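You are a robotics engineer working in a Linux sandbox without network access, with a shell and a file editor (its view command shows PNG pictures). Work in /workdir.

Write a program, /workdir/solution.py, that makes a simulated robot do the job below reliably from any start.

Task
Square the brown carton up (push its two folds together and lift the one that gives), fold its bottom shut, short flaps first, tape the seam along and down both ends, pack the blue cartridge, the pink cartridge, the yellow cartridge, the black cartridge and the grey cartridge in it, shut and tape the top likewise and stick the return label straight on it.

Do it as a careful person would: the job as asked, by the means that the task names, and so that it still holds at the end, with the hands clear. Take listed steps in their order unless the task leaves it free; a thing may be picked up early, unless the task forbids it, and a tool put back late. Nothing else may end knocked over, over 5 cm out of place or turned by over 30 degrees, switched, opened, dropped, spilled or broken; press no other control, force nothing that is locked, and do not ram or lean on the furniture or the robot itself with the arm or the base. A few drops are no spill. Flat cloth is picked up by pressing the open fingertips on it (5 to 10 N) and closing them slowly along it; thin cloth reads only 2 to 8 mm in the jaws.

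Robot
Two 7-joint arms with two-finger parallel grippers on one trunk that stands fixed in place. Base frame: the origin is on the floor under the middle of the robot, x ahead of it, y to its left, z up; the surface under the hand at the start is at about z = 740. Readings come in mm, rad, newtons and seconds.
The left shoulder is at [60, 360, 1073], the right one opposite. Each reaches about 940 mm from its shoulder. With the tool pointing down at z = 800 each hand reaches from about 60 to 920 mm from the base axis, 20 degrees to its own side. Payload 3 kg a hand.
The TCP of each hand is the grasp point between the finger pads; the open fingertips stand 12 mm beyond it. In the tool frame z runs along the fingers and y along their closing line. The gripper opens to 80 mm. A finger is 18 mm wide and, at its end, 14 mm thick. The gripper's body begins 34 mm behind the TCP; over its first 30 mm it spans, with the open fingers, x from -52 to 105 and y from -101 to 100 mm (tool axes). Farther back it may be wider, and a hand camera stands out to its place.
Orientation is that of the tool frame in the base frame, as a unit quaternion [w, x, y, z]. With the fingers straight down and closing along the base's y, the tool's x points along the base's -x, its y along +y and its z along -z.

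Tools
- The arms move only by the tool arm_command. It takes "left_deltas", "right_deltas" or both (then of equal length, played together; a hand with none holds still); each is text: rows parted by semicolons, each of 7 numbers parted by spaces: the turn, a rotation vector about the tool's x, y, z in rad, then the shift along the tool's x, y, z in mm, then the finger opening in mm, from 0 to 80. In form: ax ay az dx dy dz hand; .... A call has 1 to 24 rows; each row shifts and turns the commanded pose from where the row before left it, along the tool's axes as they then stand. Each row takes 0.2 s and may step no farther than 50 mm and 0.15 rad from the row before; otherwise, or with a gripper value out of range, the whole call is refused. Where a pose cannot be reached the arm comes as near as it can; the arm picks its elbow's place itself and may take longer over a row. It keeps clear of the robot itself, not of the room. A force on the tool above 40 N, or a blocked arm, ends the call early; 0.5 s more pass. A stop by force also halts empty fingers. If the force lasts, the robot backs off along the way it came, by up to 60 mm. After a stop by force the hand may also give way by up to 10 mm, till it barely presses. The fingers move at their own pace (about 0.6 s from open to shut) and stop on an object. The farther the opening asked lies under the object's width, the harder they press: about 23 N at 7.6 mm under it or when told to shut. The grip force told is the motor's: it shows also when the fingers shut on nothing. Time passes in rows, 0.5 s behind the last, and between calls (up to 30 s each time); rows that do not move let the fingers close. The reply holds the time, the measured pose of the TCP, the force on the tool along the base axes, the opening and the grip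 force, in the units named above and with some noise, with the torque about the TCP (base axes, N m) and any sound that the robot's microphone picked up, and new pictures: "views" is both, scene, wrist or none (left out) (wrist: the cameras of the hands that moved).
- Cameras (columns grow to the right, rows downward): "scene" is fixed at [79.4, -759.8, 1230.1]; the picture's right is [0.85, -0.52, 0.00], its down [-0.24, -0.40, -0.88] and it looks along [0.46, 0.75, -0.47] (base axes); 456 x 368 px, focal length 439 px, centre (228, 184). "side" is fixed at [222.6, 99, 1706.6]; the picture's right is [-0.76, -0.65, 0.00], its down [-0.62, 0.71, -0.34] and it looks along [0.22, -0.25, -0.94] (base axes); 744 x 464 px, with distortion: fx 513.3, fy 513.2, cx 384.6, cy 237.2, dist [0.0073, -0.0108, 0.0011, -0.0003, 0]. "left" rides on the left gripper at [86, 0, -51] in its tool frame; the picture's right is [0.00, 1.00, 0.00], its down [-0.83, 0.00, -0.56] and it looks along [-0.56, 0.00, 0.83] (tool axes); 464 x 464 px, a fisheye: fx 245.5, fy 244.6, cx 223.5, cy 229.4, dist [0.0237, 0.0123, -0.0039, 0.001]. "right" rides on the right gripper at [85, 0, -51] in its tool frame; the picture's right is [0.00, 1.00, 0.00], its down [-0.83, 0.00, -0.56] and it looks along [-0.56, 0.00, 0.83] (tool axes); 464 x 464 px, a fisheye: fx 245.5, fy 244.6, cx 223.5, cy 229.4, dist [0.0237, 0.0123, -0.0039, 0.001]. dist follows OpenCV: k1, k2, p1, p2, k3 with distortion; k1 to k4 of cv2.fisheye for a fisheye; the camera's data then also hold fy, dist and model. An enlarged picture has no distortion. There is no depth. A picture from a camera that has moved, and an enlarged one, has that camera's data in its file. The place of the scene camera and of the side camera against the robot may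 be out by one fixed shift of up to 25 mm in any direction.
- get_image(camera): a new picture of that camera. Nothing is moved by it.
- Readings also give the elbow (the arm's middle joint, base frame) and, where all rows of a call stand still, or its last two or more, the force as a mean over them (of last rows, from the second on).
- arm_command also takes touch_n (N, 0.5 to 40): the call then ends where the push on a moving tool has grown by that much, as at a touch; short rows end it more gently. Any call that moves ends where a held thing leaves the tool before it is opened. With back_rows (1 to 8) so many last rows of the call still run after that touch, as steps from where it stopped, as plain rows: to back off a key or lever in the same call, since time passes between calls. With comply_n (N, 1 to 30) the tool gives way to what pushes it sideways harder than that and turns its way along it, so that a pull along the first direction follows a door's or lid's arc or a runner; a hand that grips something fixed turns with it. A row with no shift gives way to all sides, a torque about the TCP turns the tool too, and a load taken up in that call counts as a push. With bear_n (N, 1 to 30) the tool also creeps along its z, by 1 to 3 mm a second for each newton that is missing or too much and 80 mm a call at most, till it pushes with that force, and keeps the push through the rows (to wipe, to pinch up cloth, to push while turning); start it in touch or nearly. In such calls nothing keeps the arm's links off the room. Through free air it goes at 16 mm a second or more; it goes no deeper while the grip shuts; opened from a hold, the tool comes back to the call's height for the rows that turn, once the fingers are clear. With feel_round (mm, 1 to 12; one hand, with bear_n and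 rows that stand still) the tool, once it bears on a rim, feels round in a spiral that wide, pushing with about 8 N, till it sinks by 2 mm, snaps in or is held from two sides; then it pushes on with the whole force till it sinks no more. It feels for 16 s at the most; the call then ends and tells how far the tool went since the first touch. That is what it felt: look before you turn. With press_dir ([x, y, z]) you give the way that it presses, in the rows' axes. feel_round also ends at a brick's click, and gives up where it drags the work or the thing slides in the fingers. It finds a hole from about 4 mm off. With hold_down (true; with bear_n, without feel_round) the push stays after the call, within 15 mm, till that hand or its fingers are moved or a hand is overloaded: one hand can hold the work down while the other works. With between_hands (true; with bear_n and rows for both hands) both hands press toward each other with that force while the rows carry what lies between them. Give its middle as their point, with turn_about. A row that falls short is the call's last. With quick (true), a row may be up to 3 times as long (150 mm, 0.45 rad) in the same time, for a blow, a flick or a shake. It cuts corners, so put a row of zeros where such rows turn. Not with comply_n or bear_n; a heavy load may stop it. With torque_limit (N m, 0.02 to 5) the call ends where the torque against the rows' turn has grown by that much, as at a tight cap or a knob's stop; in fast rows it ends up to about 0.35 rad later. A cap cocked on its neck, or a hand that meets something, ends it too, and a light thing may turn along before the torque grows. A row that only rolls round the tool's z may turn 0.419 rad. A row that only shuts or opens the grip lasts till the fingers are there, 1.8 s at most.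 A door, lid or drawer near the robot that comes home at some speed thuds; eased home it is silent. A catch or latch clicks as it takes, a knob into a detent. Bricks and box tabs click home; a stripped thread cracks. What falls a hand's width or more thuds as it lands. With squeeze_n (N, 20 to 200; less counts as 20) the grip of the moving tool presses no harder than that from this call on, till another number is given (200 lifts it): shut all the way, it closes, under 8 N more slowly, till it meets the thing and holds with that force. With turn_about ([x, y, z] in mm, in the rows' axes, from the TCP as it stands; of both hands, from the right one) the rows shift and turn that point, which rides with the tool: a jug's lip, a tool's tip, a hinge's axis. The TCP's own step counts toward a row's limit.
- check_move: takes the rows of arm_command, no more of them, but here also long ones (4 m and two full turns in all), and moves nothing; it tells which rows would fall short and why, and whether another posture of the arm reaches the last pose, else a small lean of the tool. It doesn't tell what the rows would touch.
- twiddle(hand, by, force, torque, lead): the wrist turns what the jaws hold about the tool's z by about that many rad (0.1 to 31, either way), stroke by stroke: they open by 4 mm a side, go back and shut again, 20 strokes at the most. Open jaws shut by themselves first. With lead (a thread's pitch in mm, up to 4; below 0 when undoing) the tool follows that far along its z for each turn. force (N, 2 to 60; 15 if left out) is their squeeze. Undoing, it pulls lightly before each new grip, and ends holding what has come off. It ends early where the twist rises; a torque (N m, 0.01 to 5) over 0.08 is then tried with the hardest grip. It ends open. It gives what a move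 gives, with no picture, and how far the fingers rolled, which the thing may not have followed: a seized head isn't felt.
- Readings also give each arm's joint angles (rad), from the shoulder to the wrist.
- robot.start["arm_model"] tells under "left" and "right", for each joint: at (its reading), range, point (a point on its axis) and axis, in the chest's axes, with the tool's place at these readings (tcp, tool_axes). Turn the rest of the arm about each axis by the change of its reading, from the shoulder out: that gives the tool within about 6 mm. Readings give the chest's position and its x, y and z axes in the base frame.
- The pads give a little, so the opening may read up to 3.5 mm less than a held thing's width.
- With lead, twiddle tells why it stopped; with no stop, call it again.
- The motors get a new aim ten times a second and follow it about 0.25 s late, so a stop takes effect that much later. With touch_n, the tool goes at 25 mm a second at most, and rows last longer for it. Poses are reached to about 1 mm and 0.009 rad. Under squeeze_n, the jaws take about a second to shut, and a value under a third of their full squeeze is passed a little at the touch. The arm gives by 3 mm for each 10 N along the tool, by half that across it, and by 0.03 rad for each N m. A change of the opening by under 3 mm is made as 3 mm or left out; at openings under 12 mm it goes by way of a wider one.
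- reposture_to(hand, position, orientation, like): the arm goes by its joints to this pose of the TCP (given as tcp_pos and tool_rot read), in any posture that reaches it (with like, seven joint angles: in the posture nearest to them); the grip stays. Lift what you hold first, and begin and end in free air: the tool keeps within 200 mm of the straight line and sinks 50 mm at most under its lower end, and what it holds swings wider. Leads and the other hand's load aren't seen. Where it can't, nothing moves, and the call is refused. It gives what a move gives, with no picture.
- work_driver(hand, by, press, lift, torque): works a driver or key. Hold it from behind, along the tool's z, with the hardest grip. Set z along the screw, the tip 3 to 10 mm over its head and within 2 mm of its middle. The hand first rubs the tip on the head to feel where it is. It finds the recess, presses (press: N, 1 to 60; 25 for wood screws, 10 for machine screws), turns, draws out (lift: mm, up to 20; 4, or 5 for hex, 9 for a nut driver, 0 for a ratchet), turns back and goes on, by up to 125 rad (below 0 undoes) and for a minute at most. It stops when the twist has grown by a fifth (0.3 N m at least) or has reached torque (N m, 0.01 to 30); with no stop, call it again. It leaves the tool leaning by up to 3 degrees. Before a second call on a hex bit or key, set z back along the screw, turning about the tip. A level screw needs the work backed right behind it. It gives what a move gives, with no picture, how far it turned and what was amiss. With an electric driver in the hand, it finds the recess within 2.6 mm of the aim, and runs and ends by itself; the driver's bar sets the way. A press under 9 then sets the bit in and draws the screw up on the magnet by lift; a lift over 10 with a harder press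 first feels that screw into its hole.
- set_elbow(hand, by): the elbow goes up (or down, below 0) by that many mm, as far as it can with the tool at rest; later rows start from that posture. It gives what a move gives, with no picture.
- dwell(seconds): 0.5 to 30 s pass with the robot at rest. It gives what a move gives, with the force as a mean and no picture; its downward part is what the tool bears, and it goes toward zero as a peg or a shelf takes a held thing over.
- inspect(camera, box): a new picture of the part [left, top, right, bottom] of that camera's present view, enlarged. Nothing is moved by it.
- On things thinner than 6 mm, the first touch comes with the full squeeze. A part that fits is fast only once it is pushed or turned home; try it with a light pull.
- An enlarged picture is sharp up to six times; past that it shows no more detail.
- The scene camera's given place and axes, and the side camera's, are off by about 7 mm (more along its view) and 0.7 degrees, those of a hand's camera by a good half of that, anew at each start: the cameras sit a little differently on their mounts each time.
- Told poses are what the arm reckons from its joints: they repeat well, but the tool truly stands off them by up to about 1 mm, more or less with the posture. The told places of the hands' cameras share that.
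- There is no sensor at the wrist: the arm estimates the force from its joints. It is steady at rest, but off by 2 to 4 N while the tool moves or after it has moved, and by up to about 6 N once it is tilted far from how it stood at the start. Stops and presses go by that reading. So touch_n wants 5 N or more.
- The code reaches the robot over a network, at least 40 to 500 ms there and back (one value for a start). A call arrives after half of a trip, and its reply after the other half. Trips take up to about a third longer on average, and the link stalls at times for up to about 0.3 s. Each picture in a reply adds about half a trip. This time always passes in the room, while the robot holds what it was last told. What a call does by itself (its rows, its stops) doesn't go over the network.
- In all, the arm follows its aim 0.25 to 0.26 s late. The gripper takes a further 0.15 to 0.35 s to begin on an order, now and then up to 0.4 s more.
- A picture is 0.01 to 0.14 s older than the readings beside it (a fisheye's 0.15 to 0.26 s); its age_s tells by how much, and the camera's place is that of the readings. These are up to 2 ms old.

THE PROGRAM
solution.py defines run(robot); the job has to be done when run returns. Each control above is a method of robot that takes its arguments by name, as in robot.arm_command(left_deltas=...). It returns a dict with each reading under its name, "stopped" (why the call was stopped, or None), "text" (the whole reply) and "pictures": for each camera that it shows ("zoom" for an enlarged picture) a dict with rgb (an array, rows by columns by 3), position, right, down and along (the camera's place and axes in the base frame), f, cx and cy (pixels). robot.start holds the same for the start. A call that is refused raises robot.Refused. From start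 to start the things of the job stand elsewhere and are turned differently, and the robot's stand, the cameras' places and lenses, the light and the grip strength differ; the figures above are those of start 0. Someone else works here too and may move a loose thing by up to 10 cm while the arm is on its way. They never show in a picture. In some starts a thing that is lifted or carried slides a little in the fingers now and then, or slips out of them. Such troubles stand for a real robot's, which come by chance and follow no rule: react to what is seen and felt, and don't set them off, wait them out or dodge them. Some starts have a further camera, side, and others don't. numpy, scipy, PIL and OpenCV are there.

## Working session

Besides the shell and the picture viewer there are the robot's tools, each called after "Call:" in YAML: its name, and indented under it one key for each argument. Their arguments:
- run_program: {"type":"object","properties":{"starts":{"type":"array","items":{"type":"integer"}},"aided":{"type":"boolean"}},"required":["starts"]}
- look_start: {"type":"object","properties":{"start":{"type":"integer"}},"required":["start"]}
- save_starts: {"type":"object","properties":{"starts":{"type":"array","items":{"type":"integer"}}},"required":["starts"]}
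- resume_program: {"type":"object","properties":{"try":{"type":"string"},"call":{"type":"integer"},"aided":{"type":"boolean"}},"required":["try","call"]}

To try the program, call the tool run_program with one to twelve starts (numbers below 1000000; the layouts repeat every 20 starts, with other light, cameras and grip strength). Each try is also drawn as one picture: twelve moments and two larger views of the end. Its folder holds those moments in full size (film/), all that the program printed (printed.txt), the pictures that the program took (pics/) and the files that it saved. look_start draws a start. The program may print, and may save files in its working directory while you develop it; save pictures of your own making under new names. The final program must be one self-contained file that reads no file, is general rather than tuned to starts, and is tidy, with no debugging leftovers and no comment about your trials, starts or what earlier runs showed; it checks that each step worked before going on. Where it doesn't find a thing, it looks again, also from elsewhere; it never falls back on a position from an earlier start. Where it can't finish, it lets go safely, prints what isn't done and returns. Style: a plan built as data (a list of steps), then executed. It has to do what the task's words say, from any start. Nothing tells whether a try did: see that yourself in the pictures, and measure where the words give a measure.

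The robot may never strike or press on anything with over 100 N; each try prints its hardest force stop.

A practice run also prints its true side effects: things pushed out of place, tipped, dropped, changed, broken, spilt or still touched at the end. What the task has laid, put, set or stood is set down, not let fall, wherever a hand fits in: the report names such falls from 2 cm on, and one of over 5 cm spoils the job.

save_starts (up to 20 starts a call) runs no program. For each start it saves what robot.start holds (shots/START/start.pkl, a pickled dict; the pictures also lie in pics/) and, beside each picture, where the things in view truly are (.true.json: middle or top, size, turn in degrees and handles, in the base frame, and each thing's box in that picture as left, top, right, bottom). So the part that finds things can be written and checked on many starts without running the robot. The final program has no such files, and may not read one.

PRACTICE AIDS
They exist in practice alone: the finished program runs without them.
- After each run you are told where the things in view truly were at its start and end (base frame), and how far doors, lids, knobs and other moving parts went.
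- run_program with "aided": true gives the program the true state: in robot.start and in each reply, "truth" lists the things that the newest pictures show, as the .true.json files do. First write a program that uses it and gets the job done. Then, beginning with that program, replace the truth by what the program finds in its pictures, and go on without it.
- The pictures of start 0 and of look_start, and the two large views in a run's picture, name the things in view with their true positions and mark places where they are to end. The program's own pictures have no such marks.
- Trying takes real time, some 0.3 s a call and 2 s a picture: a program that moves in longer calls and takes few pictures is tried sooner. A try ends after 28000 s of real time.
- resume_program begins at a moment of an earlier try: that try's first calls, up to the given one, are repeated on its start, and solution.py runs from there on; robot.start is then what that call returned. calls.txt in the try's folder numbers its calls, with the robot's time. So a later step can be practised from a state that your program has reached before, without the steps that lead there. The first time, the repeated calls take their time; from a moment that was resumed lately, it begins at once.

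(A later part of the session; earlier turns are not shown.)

Call:
run_program:
  starts: [34,38,41,43,45,48,49,53,40,42,44,46]
  aided: true

```text
start 34: the program ran to its end; ended at 1174 s after 580 calls; force stops 0; side effects: yellow cartridge was let fall 2 cm into its place; picture: runs/097_start34/film.png
truly, at the start (base frame, mm): brown carton middle [538.0, -163.0, 742.0], turned -88.0 degrees; blue cartridge middle [462.0, 34.0, 764.0], turned -87.0 degrees; brown carton inside top [493.0, -164.0, 818.0], turned -88.0 degrees; pink cartridge middle [518.0, 35.0, 764.0], turned -92.0 degrees; yellow cartridge middle [574.0, 36.0, 764.0], turned -88.0 degrees; black cartridge middle [630.0, 36.0, 764.0], turned -86.0 degrees; grey cartridge middle [686.0, 37.0, 764.0], turned -91.0 degrees; return label middle [570.0, 178.0, 815.0], turned -71.0 degrees; label feeder middle [601.0, 189.0, 777.0], turned -71.0 degrees; brown carton left wall middle [536.0, -127.0, 748.0], turned to 2.0 degrees (shut 90.0, open 0.0); brown carton left bottom flap middle [451.0, -131.0, 748.0], turned to 0.0 degrees (shut 90.0, open 0.0); brown carton back wall middle [544.0, -312.0, 751.0], turned to 178.0 degrees (shut 90.0, open 0.0); brown carton front bottom flap middle [449.0, -166.0, 742.0], turned to 0.0 degrees (shut 90.0, open 0.0); brown carton back bottom flap middle [455.0, -316.0, 751.0], turned to 0.0 degrees (shut 90.0, open 0.0); brown carton left top flap middle [621.0, -124.0, 748.0], turned to 0.0 degrees (shut 90.0, open 0.0); brown carton front top flap middle [626.0, -159.0, 742.0], turned to 0.0 degrees (shut 90.0, open 0.0)
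truly, at the end (base frame, mm): brown carton middle [554.0, -281.0, 792.0], turned -111.0 degrees; blue cartridge middle [430.0, -230.0, 766.0], turned 69.0 degrees; brown carton inside top [483.0, -253.0, 748.0], turned -111.0 degrees; pink cartridge middle [540.0, -280.0, 766.0], turned 69.0 degrees; yellow cartridge middle [517.0, -272.0, 766.0], turned 69.0 degrees; black cartridge middle [494.0, -264.0, 766.0], turned 69.0 degrees; grey cartridge middle [473.0, -245.0, 766.0], turned 71.0 degrees; return label middle [570.0, 178.0, 815.0], turned -71.0 degrees; green tape gun middle [541.0, -570.0, 769.0], turned 23.0 degrees; label feeder middle [601.0, 189.0, 777.0], turned -71.0 degrees; brown carton right top flap middle [454.0, -324.0, 840.0], turned to 89.6 degrees (shut 90.0, open 0.0); brown carton right wall middle [441.0, -360.0, 793.0], turned to 87.5 degrees (shut 90.0, open 0.0)
truly, parts that move: brown carton left wall turns from 90 (shut) to 0 (open) degrees: 2 at the start, 2 to 96.8 on the way, 87.5 at the end; brown carton left bottom flap turns from 90 (shut) to 0 (open) degrees: 0 at the start, 0 to 148.4 on the way, 89.8 at the end; brown carton back wall turns from 90 (shut) to 0 (open) degrees: 178 at the start, 45.5 to 178 on the way, 92.5 at the end; brown carton front bottom flap turns from 90 (shut) to 0 (open) degrees: 0 at the start, 0 to 90.3 on the way, 90.1 at the end; brown carton back bottom flap turns from 90 (shut) to 0 (open) degrees: 0 at the start, -1.9 to 90.3 on the way, 89.7 at the end; brown carton left top flap turns from 90 (shut) to 0 (open) degrees: 0 at the start, 0 to 147.6 on the way, 88.3 at the end; brown carton front top flap turns from 90 (shut) to 0 (open) degrees: 0 at the start, -131.1 to 0.7 on the way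, -77.7 at the end; brown carton back top flap turns from 90 (shut) to 0 (open) degrees: 0 at the start, -154.4 to 0.9 on the way, -91.8 at the end
, 1401), ('slide_to', 1437)]
Could not fold the short top flaps: the carton is not to be seen as it should be
   578 l [ 480  400 1090] F[ 0 -1  0] g80.0 RP 
   579 r [ 399 -650 1090] F[ 1  0 -2] g80.0 RP 
LEFT 9
                                                                                                                                                                                                                                                                                                                                                                                                                                                                                                                                                                                                                                                                                                                                                                                                                                                                                                                                                                                                                                                                                                                                                                                                                                                                                                                                                                                                                                                                                                                                                                                                                                                                                                                                                                                                                                                                                                                                                                                                                                                                                
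END t1173 [(7, 'stopped in row 16 (right hand): the held thing lef'), (18, 'the carton is not to be seen as it should be'), (18, 'the carton is not to be seen as it should be'), (18, 'the carton is not to be seen as it should be'), (18, 'the carton is not to be seen as it should be')]

start 38: the program ran to its end; ended at 1341 s after 626 calls; force stops 2, the hardest at 41 N; side effects: none; picture: runs/097_start38/film.png
truly, at the start (base frame, mm): brown carton middle [514.0, -165.0, 742.0], turned -112.0 degrees; blue cartridge middle [570.0, 42.0, 764.0], turned 90.0 degrees; brown carton inside top [473.0, -149.0, 818.0], turned -112.0 degrees; pink cartridge middle [514.0, 44.0, 764.0], turned 85.0 degrees; yellow cartridge middle [458.0, 46.0, 764.0], turned 89.0 degrees; black cartridge middle [402.0, 48.0, 764.0], turned 91.0 degrees; grey cartridge middle [346.0, 51.0, 764.0], turned 86.0 degrees; return label middle [513.0, 210.0, 815.0], turned -74.0 degrees; label feeder middle [545.0, 219.0, 777.0], turned -74.0 degrees; brown carton back top flap middle [542.0, -337.0, 751.0], turned to 0.0 degrees (shut 90.0, open 0.0); brown carton front top flap middle [597.0, -197.0, 742.0], turned to 0.0 degrees (shut 90.0, open 0.0); brown carton left top flap middle [606.0, -163.0, 748.0], turned to 0.0 degrees (shut 90.0, open 0.0); carton leaflet middle [842.0, -234.0, 873.0], turned -103.0 degrees; brown carton back wall middle [459.0, -304.0, 751.0], turned to 178.0 degrees (shut 90.0, open 0.0); brown carton left wall middle [527.0, -132.0, 748.0], turned to 2.0 degrees (shut 90.0, open 0.0); brown carton back bottom flap middle [377.0, -272.0, 751.0], turned to 0.0 degrees (shut 90.0, open 0.0)
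truly, at the end (base frame, mm): brown carton middle [509.0, -280.0, 792.0], turned -108.0 degrees; blue cartridge middle [379.0, -238.0, 767.0], turned 72.0 degrees; brown carton inside top [436.0, -255.0, 748.0], turned -108.0 degrees; pink cartridge middle [492.0, -278.0, 765.0], turned 71.0 degrees; yellow cartridge middle [468.0, -271.0, 765.0], turned 71.0 degrees; black cartridge middle [445.0, -265.0, 765.0], turned 71.0 degrees; grey cartridge middle [420.0, -258.0, 765.0], turned 71.0 degrees; return label middle [395.0, -236.0, 845.0], turned 162.0 degrees; label feeder middle [545.0, 219.0, 777.0], turned -74.0 degrees; green tape gun middle [498.0, -514.0, 769.0], turned -7.0 degrees; brown carton right top flap middle [410.0, -328.0, 839.0], turned to 89.9 degrees (shut 90.0, open 0.0); brown carton right wall middle [400.0, -364.0, 792.0], turned to 87.6 degrees (shut 90.0, open 0.0); green two-by-four brick middle [601.0, 650.0, 752.0], turned 91.0 degrees; blue two-by-two brick middle [661.0, 633.0, 752.0], turned -92.0 degrees
truly, parts that move: brown carton back top flap turns from 90 (shut) to 0 (open) degrees: 0 at the start, -133.4 to 90.3 on the way, 90.2 at the end; brown carton front top flap turns from 90 (shut) to 0 (open) degrees: 0 at the start, -148.8 to 90.3 on the way, 89.8 at the end; brown carton left top flap turns from 90 (shut) to 0 (open) degrees: 0 at the start, 0 to 149.3 on the way, 89.9 at the end; brown carton back wall turns from 90 (shut) to 0 (open) degrees: 178 at the start, 45.2 to 178 on the way, 92.4 at the end; brown carton left wall turns from 90 (shut) to 0 (open) degrees: 2 at the start, 2 to 99.9 on the way, 87.6 at the end; brown carton back bottom flap turns from 90 (shut) to 0 (open) degrees: 0 at the start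, -2.2 to 90.3 on the way, 90 at the end; brown carton left bottom flap turns from 90 (shut) to 0 (open) degrees: 0 at the start, -0.6 to 149.2 on the way, 89.7 at the end; brown carton front bottom flap turns from 90 (shut) to 0 (open) degrees: 0 at the start, 0 to 90.3 on the way, 90 at the end
[-1  0  1] g40.6  
   620 r [ 384 -272  866] F[0 0 0] g40.6  
   621 r [ 383 -272 1071] F[-2  1  0] g40.6  
   622 r [ 428 -247 1070] F[ 0 -1  1] g40.6 RP 
   623 r [ 428 -247  995] F[-1  0  2] g80.0  
    624 label (397 -235 -108) err -1.2 1.8 -0.1
#26 finish @624 t1335
   625 r [ 428 -247 1071] F[-1  0 -1] g80.0  
   626 r [ 400 -650 1090] F[0 1 0] g80.0 RP 
LEFT 0
                                                                                                                                                                                                                                                                                                                                                                                                                                                                                                                                                                                                                                                                                                                                                                                                                                                                                                                                                                                                                                                                                                                                                                                                                                                                                                                                                                                                                                                                                                                                                                                                                                                                                                                                                                                                    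                                                                                                                                                                                                                                                                            
END t1340 [(2, 'stopped in row 7 (left hand): the force on the too'), (3, 'stopped in row 10 (right hand): the force on the t')]

start 41: the program ran to its end; ended at 1672 s after 721 calls; force stops 0; side effects: black cartridge was let fall 2 cm into its place; picture: runs/097_start41/film.png
truly, at the start (base frame, mm): brown carton middle [486.0, -236.0, 742.0], turned -95.0 degrees; blue cartridge middle [367.0, -19.0, 764.0], turned -90.0 degrees; brown carton inside top [442.0, -232.0, 818.0], turned -95.0 degrees; pink cartridge middle [422.0, -22.0, 764.0], turned -95.0 degrees; yellow cartridge middle [478.0, -24.0, 764.0], turned -91.0 degrees; black cartridge middle [535.0, -26.0, 764.0], turned -89.0 degrees; grey cartridge middle [590.0, -29.0, 764.0], turned -94.0 degrees; return label middle [462.0, 137.0, 815.0], turned -78.0 degrees; brown carton front top flap middle [575.0, -245.0, 742.0], turned to 0.0 degrees (shut 90.0, open 0.0); brown carton back top flap middle [561.0, -394.0, 751.0], turned to 0.0 degrees (shut 90.0, open 0.0); brown carton left top flap middle [574.0, -209.0, 748.0], turned to 0.0 degrees (shut 90.0, open 0.0); carton leaflet middle [809.0, -245.0, 873.0], turned -81.0 degrees; brown carton right top flap middle [554.0, -429.0, 744.0], turned to -0.0 degrees (shut 90.0, open 0.0); label feeder middle [495.0, 144.0, 777.0], turned -78.0 degrees; brown carton back wall middle [472.0, -386.0, 751.0], turned to 178.0 degrees (shut 90.0, open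 0.0); brown carton left wall middle [490.0, -201.0, 748.0], turned to 2.0 degrees (shut 90.0, open 0.0)
truly, at the end (base frame, mm): brown carton middle [507.0, -352.0, 792.0], turned -112.0 degrees; blue cartridge middle [384.0, -297.0, 766.0], turned 68.0 degrees; brown carton inside top [436.0, -323.0, 748.0], turned -112.0 degrees; pink cartridge middle [491.0, -350.0, 767.0], turned 68.0 degrees; yellow cartridge middle [469.0, -340.0, 767.0], turned 68.0 degrees; black cartridge middle [446.0, -333.0, 765.0], turned 68.0 degrees; grey cartridge middle [425.0, -321.0, 767.0], turned 68.0 degrees; return label middle [399.0, -300.0, 845.0], turned 158.0 degrees; green tape gun middle [444.0, -668.0, 769.0], turned 14.0 degrees; brown carton right top flap middle [406.0, -393.0, 839.0], turned to 90.5 degrees (shut 90.0, open 0.0); brown carton right wall middle [393.0, -428.0, 792.0], turned to 88.4 degrees (shut 90.0, open 0.0); green two-by-four brick middle [551.0, 550.0, 752.0], turned 91.0 degrees; blue two-by-two brick middle [611.0, 533.0, 752.0], turned -92.0 degrees; label feeder middle [495.0, 144.0, 777.0], turned -78.0 degrees; brown carton front top flap middle [472.0, -337.0, 843.0], turned to 90.1 degrees (shut 90.0, open 0.0); black two-by-four building plate middle [682.0, 519.0, 745.0], turned -89.0 degrees
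truly, parts that move: brown carton front top flap turns from 90 (shut) to 0 (open) degrees: 0 at the start, -134.3 to 90.3 on the way, 90.1 at the end; brown carton back top flap turns from 90 (shut) to 0 (open) degrees: 0 at the start, -147.3 to 90.3 on the way, 90.2 at the end; brown carton left top flap turns from 90 (shut) to 0 (open) degrees: 0 at the start, 0 to 146 on the way, 89.9 at the end; brown carton right top flap turns from 90 (shut) to 0 (open) degrees: -0 at the start, -0 to 151.3 on the way, 90.5 at the end; brown carton back wall turns from 90 (shut) to 0 (open) degrees: 178 at the start, 45 to 178 on the way, 91.6 at the end; brown carton left wall turns from 90 (shut) to 0 (open) degrees: 2 at the start, 2 to 135 on the way, 88.4 at the end; brown carton right wall turns from 90 (shut) to 0 (open) degrees: 2 at the start, 2 to 135 on the way, 88.4 at the end; brown carton back bottom flap turns from 90 (shut) to 0 (open) degrees: 0 at the start, -2.1 to 90.3 on the way, 90 at the end
0.1  
   713 r [ 429 -312 1070] F[1 0 2] g40.1 RP 
   714 r [ 429 -312  994] F[0 0 2] g79.9  
    715 label (399 -300 -112) err 0.4 -0.2 -0.4
#26 finish @715 t1667
   716 r [ 429 -312 1070] F[2 0 1] g79.9  
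   717 r [ 400 -650 1090] F[1 0 2] g79.9 RP 
LEFT 0
                                                                                                                                                                                                                                                                                                                                                                                                                                                                                                                                                                                                                                                                                                                                                                                                                                                                                                                                                                                                                                                                                                                                                                                                                                                                                                                                                                                                                                                                                                                                                                                                                                                                                                                                                                                                                                                                                                                                                                                                                                                                                
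END t1672 [(9, 'stopped in row 24 (right hand): the held thing lef'), (16, 'stopped in row 5 (right hand): the held thing left'), (17, 'the cartridge is not between the fingers'), (20, 'stopped in row 8 (right hand): the held thing left')]

start 43: the program ran to its end; ended at 1448 s after 636 calls; force stops 0; side effects: none; picture: runs/097_start43/film.png
truly, at the start (base frame, mm): brown carton middle [650.0, -215.0, 742.0], turned -105.0 degrees; blue cartridge middle [564.0, 48.0, 764.0], turned -90.0 degrees; brown carton inside top [607.0, -204.0, 818.0], turned -105.0 degrees; pink cartridge middle [620.0, 46.0, 764.0], turned -95.0 degrees; yellow cartridge middle [676.0, 44.0, 764.0], turned -91.0 degrees; black cartridge middle [732.0, 42.0, 764.0], turned -89.0 degrees; grey cartridge middle [788.0, 40.0, 764.0], turned -94.0 degrees; return label middle [646.0, 187.0, 815.0], turned -84.0 degrees; brown carton back wall middle [610.0, -360.0, 751.0], turned to 178.0 degrees (shut 90.0, open 0.0); brown carton back bottom flap middle [525.0, -337.0, 751.0], turned to 0.0 degrees (shut 90.0, open 0.0); brown carton right bottom flap middle [519.0, -372.0, 744.0], turned to -0.0 degrees (shut 90.0, open 0.0); brown carton front bottom flap middle [564.0, -192.0, 742.0], turned to 0.0 degrees (shut 90.0, open 0.0); brown carton left wall middle [659.0, -181.0, 748.0], turned to 2.0 degrees (shut 90.0, open 0.0); brown carton left bottom flap middle [577.0, -159.0, 748.0], turned to 0.0 degrees (shut 90.0, open 0.0); brown carton back top flap middle [696.0, -383.0, 751.0], turned to 0.0 degrees (shut 90.0, open 0.0); label feeder middle [679.0, 191.0, 777.0], turned -84.0 degrees
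truly, at the end (base frame, mm): brown carton middle [656.0, -268.0, 792.0], turned -105.0 degrees; blue cartridge middle [527.0, -233.0, 766.0], turned 75.0 degrees; brown carton inside top [581.0, -249.0, 748.0], turned -105.0 degrees; pink cartridge middle [641.0, -269.0, 767.0], turned 75.0 degrees; yellow cartridge middle [617.0, -263.0, 767.0], turned 75.0 degrees; black cartridge middle [594.0, -258.0, 767.0], turned 75.0 degrees; grey cartridge middle [570.0, -242.0, 766.0], turned 78.0 degrees; return label middle [540.0, -234.0, 845.0], turned 165.0 degrees; label feeder middle [679.0, 191.0, 777.0], turned -84.0 degrees; brown carton right top flap middle [561.0, -323.0, 839.0], turned to 89.9 degrees (shut 90.0, open 0.0); brown carton right wall middle [552.0, -361.0, 792.0], turned to 87.5 degrees (shut 90.0, open 0.0)
truly, parts that move: brown carton back wall turns from 90 (shut) to 0 (open) degrees: 178 at the start, 45 to 178 on the way, 92.5 at the end; brown carton back bottom flap turns from 90 (shut) to 0 (open) degrees: 0 at the start, -2 to 90.3 on the way, 90 at the end; brown carton right bottom flap turns from 90 (shut) to 0 (open) degrees: -0 at the start, -0 to 150.7 on the way, 89.7 at the end; brown carton front bottom flap turns from 90 (shut) to 0 (open) degrees: 0 at the start, 0 to 90.3 on the way, 90 at the end; brown carton left wall turns from 90 (shut) to 0 (open) degrees: 2 at the start, 2 to 96.5 on the way, 87.5 at the end; brown carton left bottom flap turns from 90 (shut) to 0 (open) degrees: 0 at the start, 0 to 147.2 on the way, 89.7 at the end; brown carton back top flap turns from 90 (shut) to 0 (open) degrees: 0 at the start, -132.2 to 90.3 on the way, 90.2 at the end; brown carton front top flap turns from 90 (shut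) to 0 (open) degrees: 0 at the start, -150.3 to 90.3 on the way, 90.1 at the end
 r [ 554 -185  865] F[-3 -1 -2] g10.4  
   624 r [ 553 -185  868] F[-2  1 -1] g40.3  
   625 r [ 537 -249  862] F[-2  0 -1] g40.3  
   626 r [ 531 -270  865] F[-2  0 -3] g40.3  
   627 r [ 531 -270 1070] F[-3  1 -2] g40.3  
   628 r [ 573 -241 1071] F[-5 -2  0] g40.3 RP 
   629 r [ 572 -241  994] F[-3  0 -2] g80.1  
    630 label (541 -234 -105) err -0.5 0.7 0.1
#26 finish @630 t1443
   631 r [ 573 -241 1071] F[-3  0 -3] g80.1  
   632 r [ 401 -650 1090] F[-1  1 -3] g80.1 RP 
LEFT 0
                                                                                                                                                                                                                                                                                                                                                                                                                                                                                                                                                                                                                                                                                                                                                                                                                                                                                                                                                                                                                                                                                                                                                                                                                                                                                                                                                                                                                                                                                                                                                                                                                                                                                                                                                                                                                                                                                                      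                                                                                                                                                                          
END t1448

start 45: the program ran to its end; ended at 1383 s after 684 calls; force stops 0; side effects: none; picture: runs/097_start45/film.png
truly, at the start (base frame, mm): brown carton middle [534.0, -313.0, 742.0], turned -93.0 degrees; blue cartridge middle [394.0, -69.0, 764.0], turned -87.0 degrees; brown carton inside top [489.0, -310.0, 818.0], turned -93.0 degrees; pink cartridge middle [450.0, -69.0, 764.0], turned -92.0 degrees; yellow cartridge middle [506.0, -68.0, 764.0], turned -88.0 degrees; black cartridge middle [562.0, -67.0, 764.0], turned -86.0 degrees; grey cartridge middle [618.0, -66.0, 764.0], turned -91.0 degrees; return label middle [452.0, 93.0, 815.0], turned -101.0 degrees; label feeder middle [485.0, 87.0, 777.0], turned -101.0 degrees; brown carton left wall middle [536.0, -278.0, 748.0], turned to 2.0 degrees (shut 90.0, open 0.0); brown carton left bottom flap middle [451.0, -273.0, 748.0], turned to 0.0 degrees (shut 90.0, open 0.0); cartridge tray middle [506.0, -68.0, 747.0], turned -89.0 degrees; brown carton front bottom flap middle [445.0, -308.0, 742.0], turned to 0.0 degrees (shut 90.0, open 0.0); brown carton left top flap middle [620.0, -283.0, 748.0], turned to 0.0 degrees (shut 90.0, open 0.0); brown carton front top flap middle [622.0, -318.0, 742.0], turned to 0.0 degrees (shut 90.0, open 0.0); brown carton back wall middle [525.0, -463.0, 751.0], turned to 178.0 degrees (shut 90.0, open 0.0)
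truly, at the end (base frame, mm): brown carton middle [506.0, -395.0, 792.0], turned -114.0 degrees; blue cartridge middle [381.0, -346.0, 767.0], turned 66.0 degrees; brown carton inside top [436.0, -364.0, 748.0], turned -114.0 degrees; pink cartridge middle [491.0, -392.0, 767.0], turned 66.0 degrees; yellow cartridge middle [468.0, -383.0, 765.0], turned 66.0 degrees; black cartridge middle [447.0, -373.0, 767.0], turned 66.0 degrees; grey cartridge middle [425.0, -364.0, 767.0], turned 66.0 degrees; return label middle [456.0, 375.0, 741.0], turned -120.0 degrees; brown carton right top flap middle [404.0, -432.0, 839.0], turned to 90.4 degrees (shut 90.0, open 0.0); brown carton right wall middle [389.0, -467.0, 792.0], turned to 88.6 degrees (shut 90.0, open 0.0); green tape gun middle [508.0, -695.0, 769.0], turned -28.0 degrees; green two-by-four brick middle [601.0, 500.0, 752.0], turned 91.0 degrees; brown carton front top flap middle [471.0, -379.0, 843.0], turned to 90.1 degrees (shut 90.0, open 0.0); brown carton back top flap middle [399.0, -351.0, 843.0], turned to 90.3 degrees (shut 90.0, open 0.0); blue two-by-two brick middle [661.0, 483.0, 752.0], turned -92.0 degrees; black two-by-four building plate middle [733.0, 469.0, 745.0], turned -89.0 degrees
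truly, parts that move: brown carton left wall turns from 90 (shut) to 0 (open) degrees: 2 at the start, 2 to 134.8 on the way, 88.6 at the end; brown carton left bottom flap turns from 90 (shut) to 0 (open) degrees: 0 at the start, 0 to 149 on the way, 89.7 at the end; brown carton front bottom flap turns from 90 (shut) to 0 (open) degrees: 0 at the start, 0 to 90.3 on the way, 90 at the end; brown carton left top flap turns from 90 (shut) to 0 (open) degrees: 0 at the start, 0 to 144.4 on the way, 90 at the end; brown carton front top flap turns from 90 (shut) to 0 (open) degrees: 0 at the start, -149.2 to 90.3 on the way, 90.1 at the end; brown carton back wall turns from 90 (shut) to 0 (open) degrees: 178 at the start, 45.2 to 178 on the way, 91.4 at the end; brown carton back bottom flap turns from 90 (shut) to 0 (open) degrees: 0 at the start, -2 to 90.3 on the way, 90 at the end; brown carton back top flap turns from 90 (shut) to 0 (open) degrees: 0 at the start, -132.2 to 90.3 on the way, 90.3 at the end
310 102 965] F[-1  1  1] g79.9  
    670 label NOT FOUND ([456.0, 375.0, 741.0])
FAILED 670 [('lay_label', 1752), ('find', 1001)]
Could not lay the label on the carton: the label is not to be seen
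   671 l [ 310  102 1070] F[0 0 0] g79.9  
   672 l [ 480  400 1090] F[ 1 -1  1] g79.9 RP 
LEFT 3
                                                                                                                                                                                                                                                                                                                                                                                                                                                                                                                                                                                                                                                                                                                                                                                                                                                                                                                                                                                                                                                                                                                                                                                                                                                                                                                                                                                                                                                                                                                                                                                                                                                                                                                                                                                                                                                                                                                                                                                                                                                                                
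END t1382 [(4, 'the carton did not slide along'), (24, 'there is no way for the left hand'), (24, 'the label is not to be seen'), (24, 'the label is not to be seen'), (24, 'the label is not to be seen')]

start 48: the program ran to its end; ended at 1448 s after 613 calls; force stops 0; side effects: none; picture: runs/097_start48/film.png
truly, at the start (base frame, mm): brown carton middle [465.0, -238.0, 742.0], turned -118.0 degrees; blue cartridge middle [440.0, -8.0, 764.0], turned -87.0 degrees; brown carton inside top [426.0, -217.0, 818.0], turned -118.0 degrees; pink cartridge middle [496.0, -7.0, 764.0], turned -92.0 degrees; yellow cartridge middle [552.0, -6.0, 764.0], turned -88.0 degrees; black cartridge middle [608.0, -4.0, 764.0], turned -86.0 degrees; grey cartridge middle [664.0, -3.0, 764.0], turned -91.0 degrees; return label middle [408.0, 146.0, 815.0], turned -94.0 degrees; brown carton back wall middle [395.0, -370.0, 751.0], turned to 178.0 degrees (shut 90.0, open 0.0); brown carton back top flap middle [473.0, -412.0, 751.0], turned to 0.0 degrees (shut 90.0, open 0.0); brown carton front top flap middle [544.0, -279.0, 742.0], turned to 0.0 degrees (shut 90.0, open 0.0); brown carton left wall middle [482.0, -207.0, 748.0], turned to 2.0 degrees (shut 90.0, open 0.0); brown carton left top flap middle [557.0, -247.0, 748.0], turned to 0.0 degrees (shut 90.0, open 0.0); brown carton back bottom flap middle [316.0, -328.0, 751.0], turned to 0.0 degrees (shut 90.0, open 0.0); brown carton front bottom flap middle [387.0, -196.0, 742.0], turned to 0.0 degrees (shut 90.0, open 0.0); brown carton left bottom flap middle [407.0, -167.0, 748.0], turned to 0.0 degrees (shut 90.0, open 0.0)
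truly, at the end (base frame, mm): brown carton middle [508.0, -330.0, 792.0], turned -112.0 degrees; blue cartridge middle [380.0, -289.0, 765.0], turned 69.0 degrees; brown carton inside top [436.0, -302.0, 748.0], turned -112.0 degrees; pink cartridge middle [493.0, -329.0, 765.0], turned 68.0 degrees; yellow cartridge middle [471.0, -320.0, 767.0], turned 68.0 degrees; black cartridge middle [448.0, -312.0, 767.0], turned 68.0 degrees; grey cartridge middle [425.0, -303.0, 767.0], turned 68.0 degrees; return label middle [396.0, -282.0, 845.0], turned 159.0 degrees; green tape gun middle [436.0, -623.0, 769.0], turned 10.0 degrees; brown carton right top flap middle [407.0, -373.0, 839.0], turned to 89.9 degrees (shut 90.0, open 0.0); green two-by-four brick middle [551.0, 550.0, 752.0], turned 91.0 degrees; brown carton right wall middle [394.0, -409.0, 792.0], turned to 87.8 degrees (shut 90.0, open 0.0); blue two-by-two brick middle [611.0, 533.0, 752.0], turned -92.0 degrees; label feeder middle [441.0, 144.0, 777.0], turned -94.0 degrees; black two-by-four building plate middle [682.0, 519.0, 745.0], turned -89.0 degrees; brown carton front top flap middle [472.0, -316.0, 843.0], turned to 90.0 degrees (shut 90.0, open 0.0)
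truly, parts that move: brown carton back wall turns from 90 (shut) to 0 (open) degrees: 178 at the start, 45 to 178 on the way, 92.2 at the end; brown carton back top flap turns from 90 (shut) to 0 (open) degrees: 0 at the start, -146.7 to 90.3 on the way, 90.2 at the end; brown carton front top flap turns from 90 (shut) to 0 (open) degrees: 0 at the start, -135 to 90.3 on the way, 90 at the end; brown carton left wall turns from 90 (shut) to 0 (open) degrees: 2 at the start, 2 to 135 on the way, 87.8 at the end; brown carton left top flap turns from 90 (shut) to 0 (open) degrees: 0 at the start, 0 to 146.9 on the way, 89.9 at the end; brown carton back bottom flap turns from 90 (shut) to 0 (open) degrees: 0 at the start, -2 to 90.3 on the way, 90 at the end; brown carton front bottom flap turns from 90 (shut) to 0 (open) degrees: 0 at the start, 0 to 90.3 on the way, 90 at the end; brown carton left bottom flap turns from 90 (shut) to 0 (open) degrees: 0 at the start, 0 to 148 on the way, 89.7 at the end
   604 r [ 415 -236  866] F[ 0  2 -1] g10.4  
   605 r [ 415 -236  869] F[ 0  1 -1] g40.6  
   606 r [ 391 -297  862] F[-1  3  2] g40.6  
   607 r [ 382 -318  866] F[0 2 1] g40.6  
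   608 r [ 383 -317 1072] F[-1  2  0] g40.6  
   609 r [ 428 -294 1070] F[-1  2  0] g40.6 RP 
   610 r [ 429 -294  995] F[0 1 1] g80.1  
    611 label (397 -282 -112) err 0.2 0.6 -0.5
#26 finish @611 t1442
   612 r [ 428 -294 1070] F[ 0  3 -1] g80.1  
   613 r [ 400 -650 1090] F[-1  3  1] g80.1 RP 
LEFT 0
                                                                                                                                                                                                                                                                                                                                                                                                                                                                                                                                                                                                                                                                                                                                                                                                                                                                                                                                                                                                                                                                                                                                                                                                                                                                                                                                                                                                                                                                                                                                                                                                                                                                                                                                                                                                                                                                                                                                                                                                                                                                                
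END t1447

start 49: the program ran to its end; ended at 1642 s after 697 calls; force stops 0; side effects: none; picture: runs/097_start49/film.png
truly, at the start (base frame, mm): brown carton middle [512.0, -173.0, 742.0], turned -76.0 degrees; blue cartridge middle [439.0, 30.0, 764.0], turned -87.0 degrees; brown carton inside top [468.0, -183.0, 818.0], turned -76.0 degrees; pink cartridge middle [495.0, 31.0, 764.0], turned -92.0 degrees; yellow cartridge middle [551.0, 33.0, 764.0], turned -88.0 degrees; black cartridge middle [607.0, 34.0, 764.0], turned -86.0 degrees; grey cartridge middle [663.0, 35.0, 764.0], turned -91.0 degrees; return label middle [482.0, 180.0, 815.0], turned -81.0 degrees; brown carton back wall middle [547.0, -318.0, 751.0], turned to 178.0 degrees (shut 90.0, open 0.0); brown carton back top flap middle [634.0, -297.0, 751.0], turned to 0.0 degrees (shut 90.0, open 0.0); label feeder middle [514.0, 186.0, 777.0], turned -81.0 degrees; brown carton right wall middle [556.0, -353.0, 744.0], turned to 2.0 degrees (shut 90.0, open 0.0); brown carton right top flap middle [638.0, -332.0, 744.0], turned to -0.0 degrees (shut 90.0, open 0.0); brown carton back bottom flap middle [461.0, -339.0, 751.0], turned to 0.0 degrees (shut 90.0, open 0.0); brown carton right bottom flap middle [473.0, -373.0, 744.0], turned to -0.0 degrees (shut 90.0, open 0.0); brown carton front top flap middle [598.0, -151.0, 742.0], turned to 0.0 degrees (shut 90.0, open 0.0)
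truly, at the end (base frame, mm): brown carton middle [507.0, -293.0, 792.0], turned -109.0 degrees; blue cartridge middle [382.0, -246.0, 767.0], turned -109.0 degrees; brown carton inside top [435.0, -268.0, 748.0], turned -109.0 degrees; pink cartridge middle [495.0, -284.0, 767.0], turned -109.0 degrees; yellow cartridge middle [472.0, -277.0, 767.0], turned -109.0 degrees; black cartridge middle [449.0, -269.0, 767.0], turned -109.0 degrees; grey cartridge middle [426.0, -260.0, 767.0], turned -110.0 degrees; return label middle [397.0, -246.0, 845.0], turned 161.0 degrees; label feeder middle [514.0, 186.0, 777.0], turned -81.0 degrees; green tape gun middle [569.0, -566.0, 769.0], turned 6.0 degrees; brown carton right top flap middle [412.0, -337.0, 839.0], turned to 89.9 degrees (shut 90.0, open 0.0); brown carton right wall middle [398.0, -372.0, 792.0], turned to 90.9 degrees (shut 90.0, open 0.0); green two-by-four brick middle [601.0, 600.0, 752.0], turned 91.0 degrees; blue two-by-two brick middle [661.0, 583.0, 752.0], turned -92.0 degrees
truly, parts that move: brown carton back wall turns from 90 (shut) to 0 (open) degrees: 178 at the start, 45 to 178 on the way, 89.1 at the end; brown carton back top flap turns from 90 (shut) to 0 (open) degrees: 0 at the start, -140 to 90.4 on the way, 90.2 at the end; brown carton right wall turns from 90 (shut) to 0 (open) degrees: 2 at the start, 2 to 135 on the way, 90.9 at the end; brown carton right top flap turns from 90 (shut) to 0 (open) degrees: -0 at the start, -0 to 147.6 on the way, 89.9 at the end; brown carton back bottom flap turns from 90 (shut) to 0 (open) degrees: 0 at the start, -2 to 90.4 on the way, 90 at the end; brown carton right bottom flap turns from 90 (shut) to 0 (open) degrees: -0 at the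 start, -0 to 150.9 on the way, 89.7 at the end; brown carton front top flap turns from 90 (shut) to 0 (open) degrees: 0 at the start, -139.3 to 90.3 on the way, 90 at the end; brown carton left wall turns from 90 (shut) to 0 (open) degrees: 2 at the start, 2 to 95.4 on the way, 90.9 at the end
g9.9  
   689 r [ 414 -199  868] F[0 3 0] g40.0  
   690 r [ 392 -261  861] F[-1  2  0] g40.0  
   691 r [ 385 -282  865] F[-1  3  0] g40.0  
   692 r [ 386 -282 1070] F[ 0  3 -2] g40.0  
   693 r [ 429 -256 1070] F[-1  0 -1] g40.0 RP 
   694 r [ 428 -255  994] F[0 0 0] g80.1  
    695 label (397 -247 -109) err 0.5 0.7 -0.3
#26 finish @695 t1637
   696 r [ 429 -256 1070] F[ 1 -1 -3] g80.1  
   697 r [ 400 -650 1090] F[1 1 2] g80.1 RP 
LEFT 0
                                                                                                                                                                                                                                                                                                                                                                                                                                                                                                                                                                                                                                                                                                                                                                                                                                                                                                                                                                                                                                                                                                                                                                                                                                                                                                                                                                                                                                                                                                                                                                                                                                                                                                                          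                                                                                                                                                                                                                                                                                                                                                      
END t1642 [(10, 'the tape does not hold the flaps')]

start 53: the program ran to its end; ended at 1900 s after 825 calls; force stops 0; side effects: none; picture: runs/097_start53/film.png
truly, at the start (base frame, mm): brown carton middle [446.0, -76.0, 742.0], turned -75.0 degrees; blue cartridge middle [353.0, 142.0, 764.0], turned -93.0 degrees; brown carton inside top [403.0, -88.0, 818.0], turned -75.0 degrees; pink cartridge middle [409.0, 138.0, 764.0], turned -98.0 degrees; yellow cartridge middle [465.0, 133.0, 764.0], turned -94.0 degrees; black cartridge middle [521.0, 129.0, 764.0], turned -92.0 degrees; grey cartridge middle [576.0, 124.0, 764.0], turned -97.0 degrees; return label middle [417.0, 283.0, 815.0], turned -84.0 degrees; brown carton left wall middle [436.0, -42.0, 748.0], turned to 2.0 degrees (shut 90.0, open 0.0); brown carton left top flap middle [518.0, -19.0, 748.0], turned to 0.0 degrees (shut 90.0, open 0.0); label feeder middle [450.0, 287.0, 777.0], turned -84.0 degrees; brown carton front top flap middle [531.0, -52.0, 742.0], turned to 0.0 degrees (shut 90.0, open 0.0); brown carton left bottom flap middle [354.0, -64.0, 748.0], turned to 0.0 degrees (shut 90.0, open 0.0); brown carton front bottom flap middle [360.0, -99.0, 742.0], turned to 0.0 degrees (shut 90.0, open 0.0); brown carton back wall middle [485.0, -220.0, 751.0], turned to 178.0 degrees (shut 90.0, open 0.0); brown carton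 back top flap middle [571.0, -197.0, 751.0], turned to 0.0 degrees (shut 90.0, open 0.0)
truly, at the end (base frame, mm): brown carton middle [512.0, -185.0, 792.0], turned -103.0 degrees; blue cartridge middle [380.0, -157.0, 765.0], turned -101.0 degrees; brown carton inside top [437.0, -168.0, 748.0], turned -103.0 degrees; pink cartridge middle [498.0, -182.0, 767.0], turned -103.0 degrees; yellow cartridge middle [474.0, -177.0, 767.0], turned -103.0 degrees; black cartridge middle [450.0, -174.0, 767.0], turned -103.0 degrees; grey cartridge middle [427.0, -165.0, 767.0], turned -103.0 degrees; return label middle [395.0, -152.0, 845.0], turned 167.0 degrees; label feeder middle [450.0, 287.0, 777.0], turned -84.0 degrees; green tape gun middle [444.0, -483.0, 769.0], turned -23.0 degrees; cartridge tray middle [465.0, 133.0, 747.0], turned -95.0 degrees
truly, parts that move: brown carton left wall turns from 90 (shut) to 0 (open) degrees: 2 at the start, 2 to 97.3 on the way, 87.5 at the end; brown carton left top flap turns from 90 (shut) to 0 (open) degrees: 0 at the start, 0 to 151 on the way, 90.1 at the end; brown carton front top flap turns from 90 (shut) to 0 (open) degrees: 0 at the start, -127.7 to 90.3 on the way, 89.8 at the end; brown carton left bottom flap turns from 90 (shut) to 0 (open) degrees: 0 at the start, 0 to 153.2 on the way, 89.7 at the end; brown carton front bottom flap turns from 90 (shut) to 0 (open) degrees: 0 at the start, -0.5 to 90.4 on the way, 90 at the end; brown carton back wall turns from 90 (shut) to 0 (open) degrees: 178 at the start, 45 to 178 on the way, 92.5 at the end; brown carton back top flap turns from 90 (shut) to 0 (open) degrees: 0 at the start, -160.5 to 90.3 on the way, 90.2 at the end; brown carton right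 bottom flap turns from 90 (shut) to 0 (open) degrees: -0 at the start, -0 to 147.1 on the way, 89.7 at the end
7  861] F[2 0 2] g40.5  
   818 r [ 387 -188  866] F[2 1 1] g40.5  
   819 r [ 386 -188 1070] F[2 1 1] g40.5  
   820 r [ 427 -160 1070] F[-1  2  0] g40.5 RP 
   821 r [ 427 -160  993] F[0 2 1] g80.0  
    822 label (395 -152 -103) err -0.0 -0.4 -0.1
#26 finish @822 t1895
   823 r [ 427 -160 1070] F[0 1 0] g80.0  
   824 r [ 399 -651 1089] F[1 1 0] g80.0 RP 
LEFT 0
                                                                                                                                                                                                                                                                                                                                                                                                                                                                                                                                                                                                                                                                                                                                                                                                                                                                                                                                                                                                                                                                                                                                                                                                                                                                                                                                                                                                                                                                                                                                                                                                                                                                                                                                                                                                                                                                                                                                                                                                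                                                                                
END t1900 [(23, 'there is no tape on the left end 14 mm down, the l'), (23, 'there is no tape on the left end 14 mm down, the l')]

start 40: the program ran to its end; ended at 2074 s after 958 calls; force stops 2, the hardest at 42 N; side effects: none; picture: runs/097_start40/film.png
truly, at the start (base frame, mm): brown carton middle [444.0, -182.0, 742.0], turned -102.0 degrees; blue cartridge middle [345.0, 84.0, 764.0], turned -92.0 degrees; brown carton inside top [400.0, -173.0, 818.0], turned -102.0 degrees; pink cartridge middle [400.0, 80.0, 764.0], turned -97.0 degrees; yellow cartridge middle [456.0, 77.0, 764.0], turned -93.0 degrees; black cartridge middle [512.0, 73.0, 764.0], turned -91.0 degrees; grey cartridge middle [568.0, 69.0, 764.0], turned -96.0 degrees; return label middle [496.0, 255.0, 815.0], turned -115.0 degrees; label feeder middle [526.0, 241.0, 777.0], turned -115.0 degrees; brown carton left top flap middle [534.0, -165.0, 748.0], turned to 0.0 degrees (shut 90.0, open 0.0); brown carton front top flap middle [531.0, -200.0, 742.0], turned to 0.0 degrees (shut 90.0, open 0.0); brown carton left wall middle [451.0, -148.0, 748.0], turned to 2.0 degrees (shut 90.0, open 0.0); cartridge tray middle [456.0, 77.0, 747.0], turned -94.0 degrees; carton leaflet middle [828.0, -72.0, 873.0], turned -74.0 degrees; brown carton back top flap middle [501.0, -347.0, 751.0], turned to 0.0 degrees (shut 90.0, open 0.0); brown carton left bottom flap middle [368.0, -131.0, 748.0], turned to 0.0 degrees (shut 90.0, open 0.0)
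truly, at the end (base frame, mm): brown carton middle [509.0, -246.0, 792.0], turned -107.0 degrees; blue cartridge middle [381.0, -208.0, 765.0], turned -106.0 degrees; brown carton inside top [436.0, -223.0, 748.0], turned -107.0 degrees; pink cartridge middle [496.0, -241.0, 767.0], turned -107.0 degrees; yellow cartridge middle [472.0, -237.0, 767.0], turned -107.0 degrees; black cartridge middle [450.0, -226.0, 765.0], turned -107.0 degrees; grey cartridge middle [426.0, -222.0, 767.0], turned -107.0 degrees; return label middle [395.0, -205.0, 845.0], turned 163.0 degrees; label feeder middle [526.0, 241.0, 777.0], turned -115.0 degrees; green tape gun middle [511.0, -516.0, 769.0], turned -11.0 degrees; green two-by-four brick middle [551.0, 650.0, 752.0], turned 91.0 degrees; blue two-by-two brick middle [611.0, 633.0, 752.0], turned -92.0 degrees; brown carton right top flap middle [412.0, -296.0, 839.0], turned to 89.9 degrees (shut 90.0, open 0.0); brown carton right wall middle [402.0, -333.0, 792.0], turned to 87.6 degrees (shut 90.0, open 0.0)
truly, parts that move: brown carton left top flap turns from 90 (shut) to 0 (open) degrees: 0 at the start, 0 to 147.5 on the way, 89.9 at the end; brown carton front top flap turns from 90 (shut) to 0 (open) degrees: 0 at the start, -131.7 to 90.3 on the way, 90.1 at the end; brown carton left wall turns from 90 (shut) to 0 (open) degrees: 2 at the start, 2 to 134.7 on the way, 87.6 at the end; brown carton back top flap turns from 90 (shut) to 0 (open) degrees: 0 at the start, -154.1 to 90.3 on the way, 90.2 at the end; brown carton left bottom flap turns from 90 (shut) to 0 (open) degrees: 0 at the start, 0 to 147.1 on the way, 89.7 at the end; brown carton right top flap turns from 90 (shut) to 0 (open) degrees: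 -0 at the start, -0 to 148.9 on the way, 89.9 at the end; brown carton right wall turns from 90 (shut) to 0 (open) degrees: 2 at the start, 2 to 134.7 on the way, 87.6 at the end; brown carton back wall turns from 90 (shut) to 0 (open) degrees: 178 at the start, 45.3 to 178 on the way, 92.4 at the end
 -214 1070] F[-1  0 -3] g39.7 RP 
   954 r [ 428 -214  994] F[ 0 -1 -1] g79.8  
    955 label (397 -205 -107) err -0.5 2.3 0.4
#26 finish @955 t2069
   956 r [ 429 -214 1070] F[ 1  0 -2] g79.8  
   957 r [ 400 -650 1090] F[ 1 -1 -3] g79.8 RP 
LEFT 0
                                                                                                                                                                                                                                                                                                                                                                                                                                                                                                                                                                                                                                                                                                                                                                                                                                                                                                                                                                                                                                                                                                                                                                                                                                                                                                                                                                                                                                                                                                                                                                                                                                                                                                                                                                                                                                                                                                                      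                                                                                                                                                          
END t2073 [(10, 'there is no tape on the left end 14 mm down, the l'), (10, 'there is no tape on the left end 14 mm down, the l'), (8, 'stopped in row 8 (right hand): the force on the to'), (8, 'stopped in row 9 (right hand): the force on the to')]

start 42: the program ran to its end; ended at 1401 s after 589 calls; force stops 0; side effects: none; picture: runs/097_start42/film.png
truly, at the start (base frame, mm): brown carton middle [537.0, -194.0, 742.0], turned -105.0 degrees; blue cartridge middle [393.0, 29.0, 764.0], turned -92.0 degrees; brown carton inside top [494.0, -182.0, 818.0], turned -105.0 degrees; pink cartridge middle [449.0, 26.0, 764.0], turned -97.0 degrees; yellow cartridge middle [505.0, 22.0, 764.0], turned -93.0 degrees; black cartridge middle [561.0, 18.0, 764.0], turned -91.0 degrees; grey cartridge middle [616.0, 14.0, 764.0], turned -96.0 degrees; return label middle [484.0, 176.0, 815.0], turned -82.0 degrees; label feeder middle [517.0, 181.0, 777.0], turned -82.0 degrees; brown carton back top flap middle [583.0, -362.0, 751.0], turned to 0.0 degrees (shut 90.0, open 0.0); brown carton right top flap middle [570.0, -395.0, 744.0], turned to -0.0 degrees (shut 90.0, open 0.0); brown carton back wall middle [498.0, -338.0, 751.0], turned to 178.0 degrees (shut 90.0, open 0.0); brown carton front top flap middle [623.0, -217.0, 742.0], turned to 0.0 degrees (shut 90.0, open 0.0); brown carton right wall middle [488.0, -372.0, 744.0], turned to 2.0 degrees (shut 90.0, open 0.0); brown carton left top flap middle [628.0, -182.0, 748.0], turned to 0.0 degrees (shut 90.0, open 0.0);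 brown carton left wall middle [546.0, -160.0, 748.0], turned to 2.0 degrees (shut 90.0, open 0.0)
truly, at the end (base frame, mm): brown carton middle [509.0, -308.0, 792.0], turned -110.0 degrees; blue cartridge middle [382.0, -263.0, 767.0], turned -111.0 degrees; brown carton inside top [437.0, -281.0, 748.0], turned -110.0 degrees; pink cartridge middle [492.0, -310.0, 766.0], turned -110.0 degrees; yellow cartridge middle [469.0, -303.0, 766.0], turned -110.0 degrees; black cartridge middle [450.0, -285.0, 767.0], turned -110.0 degrees; grey cartridge middle [427.0, -278.0, 767.0], turned -110.0 degrees; return label middle [397.0, -263.0, 845.0], turned 160.0 degrees; green tape gun middle [550.0, -557.0, 769.0], turned -12.0 degrees; label feeder middle [516.0, 181.0, 777.0], turned -82.0 degrees; brown carton right top flap middle [409.0, -353.0, 839.0], turned to 89.9 degrees (shut 90.0, open 0.0); brown carton right wall middle [397.0, -389.0, 792.0], turned to 87.5 degrees (shut 90.0, open 0.0); green two-by-four brick middle [601.0, 600.0, 752.0], turned 91.0 degrees; blue two-by-two brick middle [661.0, 583.0, 752.0], turned -92.0 degrees; brown carton front top flap middle [473.0, -295.0, 843.0], turned to 90.0 degrees (shut 90.0, open 0.0); brown carton back top flap middle [398.0, -274.0, 843.0], turned to 90.2 degrees (shut 90.0, open 0.0)
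truly, parts that move: brown carton back top flap turns from 90 (shut) to 0 (open) degrees: 0 at the start, -137.6 to 90.3 on the way, 90.2 at the end; brown carton right top flap turns from 90 (shut) to 0 (open) degrees: -0 at the start, -0 to 150.3 on the way, 89.9 at the end; brown carton back wall turns from 90 (shut) to 0 (open) degrees: 178 at the start, 45 to 178 on the way, 92.5 at the end; brown carton front top flap turns from 90 (shut) to 0 (open) degrees: 0 at the start, -143.2 to 90.3 on the way, 90 at the end; brown carton right wall turns from 90 (shut) to 0 (open) degrees: 2 at the start, 2 to 135 on the way, 87.5 at the end; brown carton left top flap turns from 90 (shut) to 0 (open) degrees: 0 at the start, 0 to 145.7 on the way, 89.9 at the end; brown carton left wall turns from 90 (shut) to 0 (open) degrees: 2 at the start, 2 to 135 on the way, 87.5 at the end; brown carton left bottom flap turns from 90 (shut) to 0 (open) degrees: 0 at the start, 0 to 146.4 on the way, 89.7 at the end
-1  1] g10.2  
   579 r [ 415 -217  866] F[ 2  3 -1] g10.2  
   580 r [ 415 -217  868] F[1 2 0] g40.3  
   581 r [ 392 -278  861] F[4 2 1] g40.3  
   582 r [ 384 -299  866] F[3 1 0] g40.3  
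   583 r [ 384 -299 1071] F[ 2  2 -2] g40.3  
   584 r [ 429 -273 1070] F[2 2 0] g40.3 RP 
   585 r [ 428 -273  995] F[1 4 3] g80.0  
    586 label (398 -263 -111) err 0.1 1.0 -0.6
#26 finish @586 t1395
   587 r [ 428 -274 1070] F[1 1 0] g80.0  
   588 r [ 401 -650 1090] F[2 1 0] g80.0 RP 
LEFT 0
                                                                                                                                                                                                                                                                                                                                                                                                                                                                                                                                                                                                                                                                                                                                                                                                                                                                                                                                                                                                                                                                                                                                                                                                                                                                                                                                                                                                                                                                                                                                                                                                                                                                                                                                                                                                                                                                                                                                                                                                                                                                                
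END t1401

start 44: the program ran to its end; ended at 706 s after 315 calls; force stops 0; side effects: none; picture: runs/097_start44/film.png
truly, at the start (base frame, mm): brown carton middle [569.0, -168.0, 742.0], turned -92.0 degrees; blue cartridge middle [461.0, 77.0, 764.0], turned -91.0 degrees; brown carton inside top [524.0, -167.0, 818.0], turned -92.0 degrees; pink cartridge middle [516.0, 75.0, 764.0], turned -96.0 degrees; yellow cartridge middle [572.0, 72.0, 764.0], turned -92.0 degrees; black cartridge middle [628.0, 70.0, 764.0], turned -90.0 degrees; grey cartridge middle [684.0, 67.0, 764.0], turned -95.0 degrees; return label middle [536.0, 235.0, 815.0], turned -96.0 degrees; label feeder middle [569.0, 231.0, 777.0], turned -96.0 degrees; brown carton back wall middle [563.0, -318.0, 751.0], turned to 178.0 degrees (shut 90.0, open 0.0); brown carton left wall middle [570.0, -133.0, 748.0], turned to 2.0 degrees (shut 90.0, open 0.0); cartridge tray middle [572.0, 72.0, 747.0], turned -93.0 degrees; brown carton back bottom flap middle [474.0, -315.0, 751.0], turned to 0.0 degrees (shut 90.0, open 0.0); brown carton front bottom flap middle [480.0, -165.0, 742.0], turned to 0.0 degrees (shut 90.0, open 0.0); brown carton left bottom flap middle [485.0, -130.0, 748.0], turned to 0.0 degrees (shut 90.0, open 0.0); brown carton back top flap middle [652.0, -322.0, 751.0], turned to 0.0 degrees (shut 90.0, open 0.0)
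truly, at the end (base frame, mm): brown carton middle [406.0, -208.0, 866.0], turned -103.0 degrees; blue cartridge middle [461.0, 77.0, 764.0], turned -91.0 degrees; brown carton inside top [481.0, -226.0, 911.0], turned -103.0 degrees; pink cartridge middle [516.0, 75.0, 764.0], turned -96.0 degrees; yellow cartridge middle [572.0, 72.0, 764.0], turned -92.0 degrees; black cartridge middle [628.0, 70.0, 764.0], turned -90.0 degrees; grey cartridge middle [684.0, 67.0, 764.0], turned -95.0 degrees; return label middle [536.0, 235.0, 815.0], turned -96.0 degrees; label feeder middle [569.0, 231.0, 777.0], turned -96.0 degrees; green tape gun middle [574.0, -567.0, 769.0], turned -26.0 degrees; brown carton right wall middle [455.0, -337.0, 866.0], turned to 87.8 degrees (shut 90.0, open 0.0); brown carton right bottom flap middle [465.0, -301.0, 913.0], turned to 89.8 degrees (shut 90.0, open 0.0); brown carton right top flap middle [455.0, -336.0, 782.0], turned to 1.4 degrees (shut 90.0, open 0.0)
truly, parts that move: brown carton back wall turns from 90 (shut) to 0 (open) degrees: 178 at the start, 45 to 178 on the way, 92.2 at the end; brown carton left wall turns from 90 (shut) to 0 (open) degrees: 2 at the start, 2 to 135 on the way, 87.8 at the end; brown carton back bottom flap turns from 90 (shut) to 0 (open) degrees: 0 at the start, -2.1 to 90.3 on the way, 89.6 at the end; brown carton front bottom flap turns from 90 (shut) to 0 (open) degrees: 0 at the start, 0 to 90.3 on the way, 90.1 at the end; brown carton left bottom flap turns from 90 (shut) to 0 (open) degrees: 0 at the start, 0 to 147.6 on the way, 89.8 at the end; brown carton back top flap turns from 90 (shut) to 0 (open) degrees: 0 at the start, 0 to 0.7 on the way, 0.7 at the end; brown carton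 front top flap turns from 90 (shut) to 0 (open) degrees: 0 at the start, -0.3 to 1 on the way, 0.4 at the end; brown carton left top flap turns from 90 (shut) to 0 (open) degrees: 0 at the start, 0 to 6.7 on the way, 1.4 at the end
 -228 -103) s88 L108 85 S96 101 err -0.5 -0.3 0.3 | wall 88 90 90 90 90
FAILED 313 [('flip', 1644), ('require', 49)]
Could not turn the carton over: the carton does not stand on its bottom
   314 l [ 480  400 1090] F[ 0 -1 -1] g79.7 RP 
   315 r [ 400 -650 1090] F[ 0 -2 -1] g79.9 RP 
LEFT 16
                                                                                                                                                                                                                                                                                                                                                                                                                                                                                                                                                                                                                                                                                                                                                                                                                                                                                                                                                                                                                                                                                                                                                                                                                                                                                                                                                                                                                                                                                                                                                                                                                                                                                                                                                                                                                                                                                                                                                  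                                                                                                                              
END t706 [(11, 'the carton does not stand on its bottom'), (11, 'the carton does not stand on its bottom'), (11, 'the carton does not stand on its bottom'), (11, 'the carton does not stand on its bottom')]

start 46: the program ran to its end; ended at 1321 s after 600 calls; force stops 0; side effects: yellow cartridge was let fall 2 cm into its place; picture: runs/097_start46/film.png
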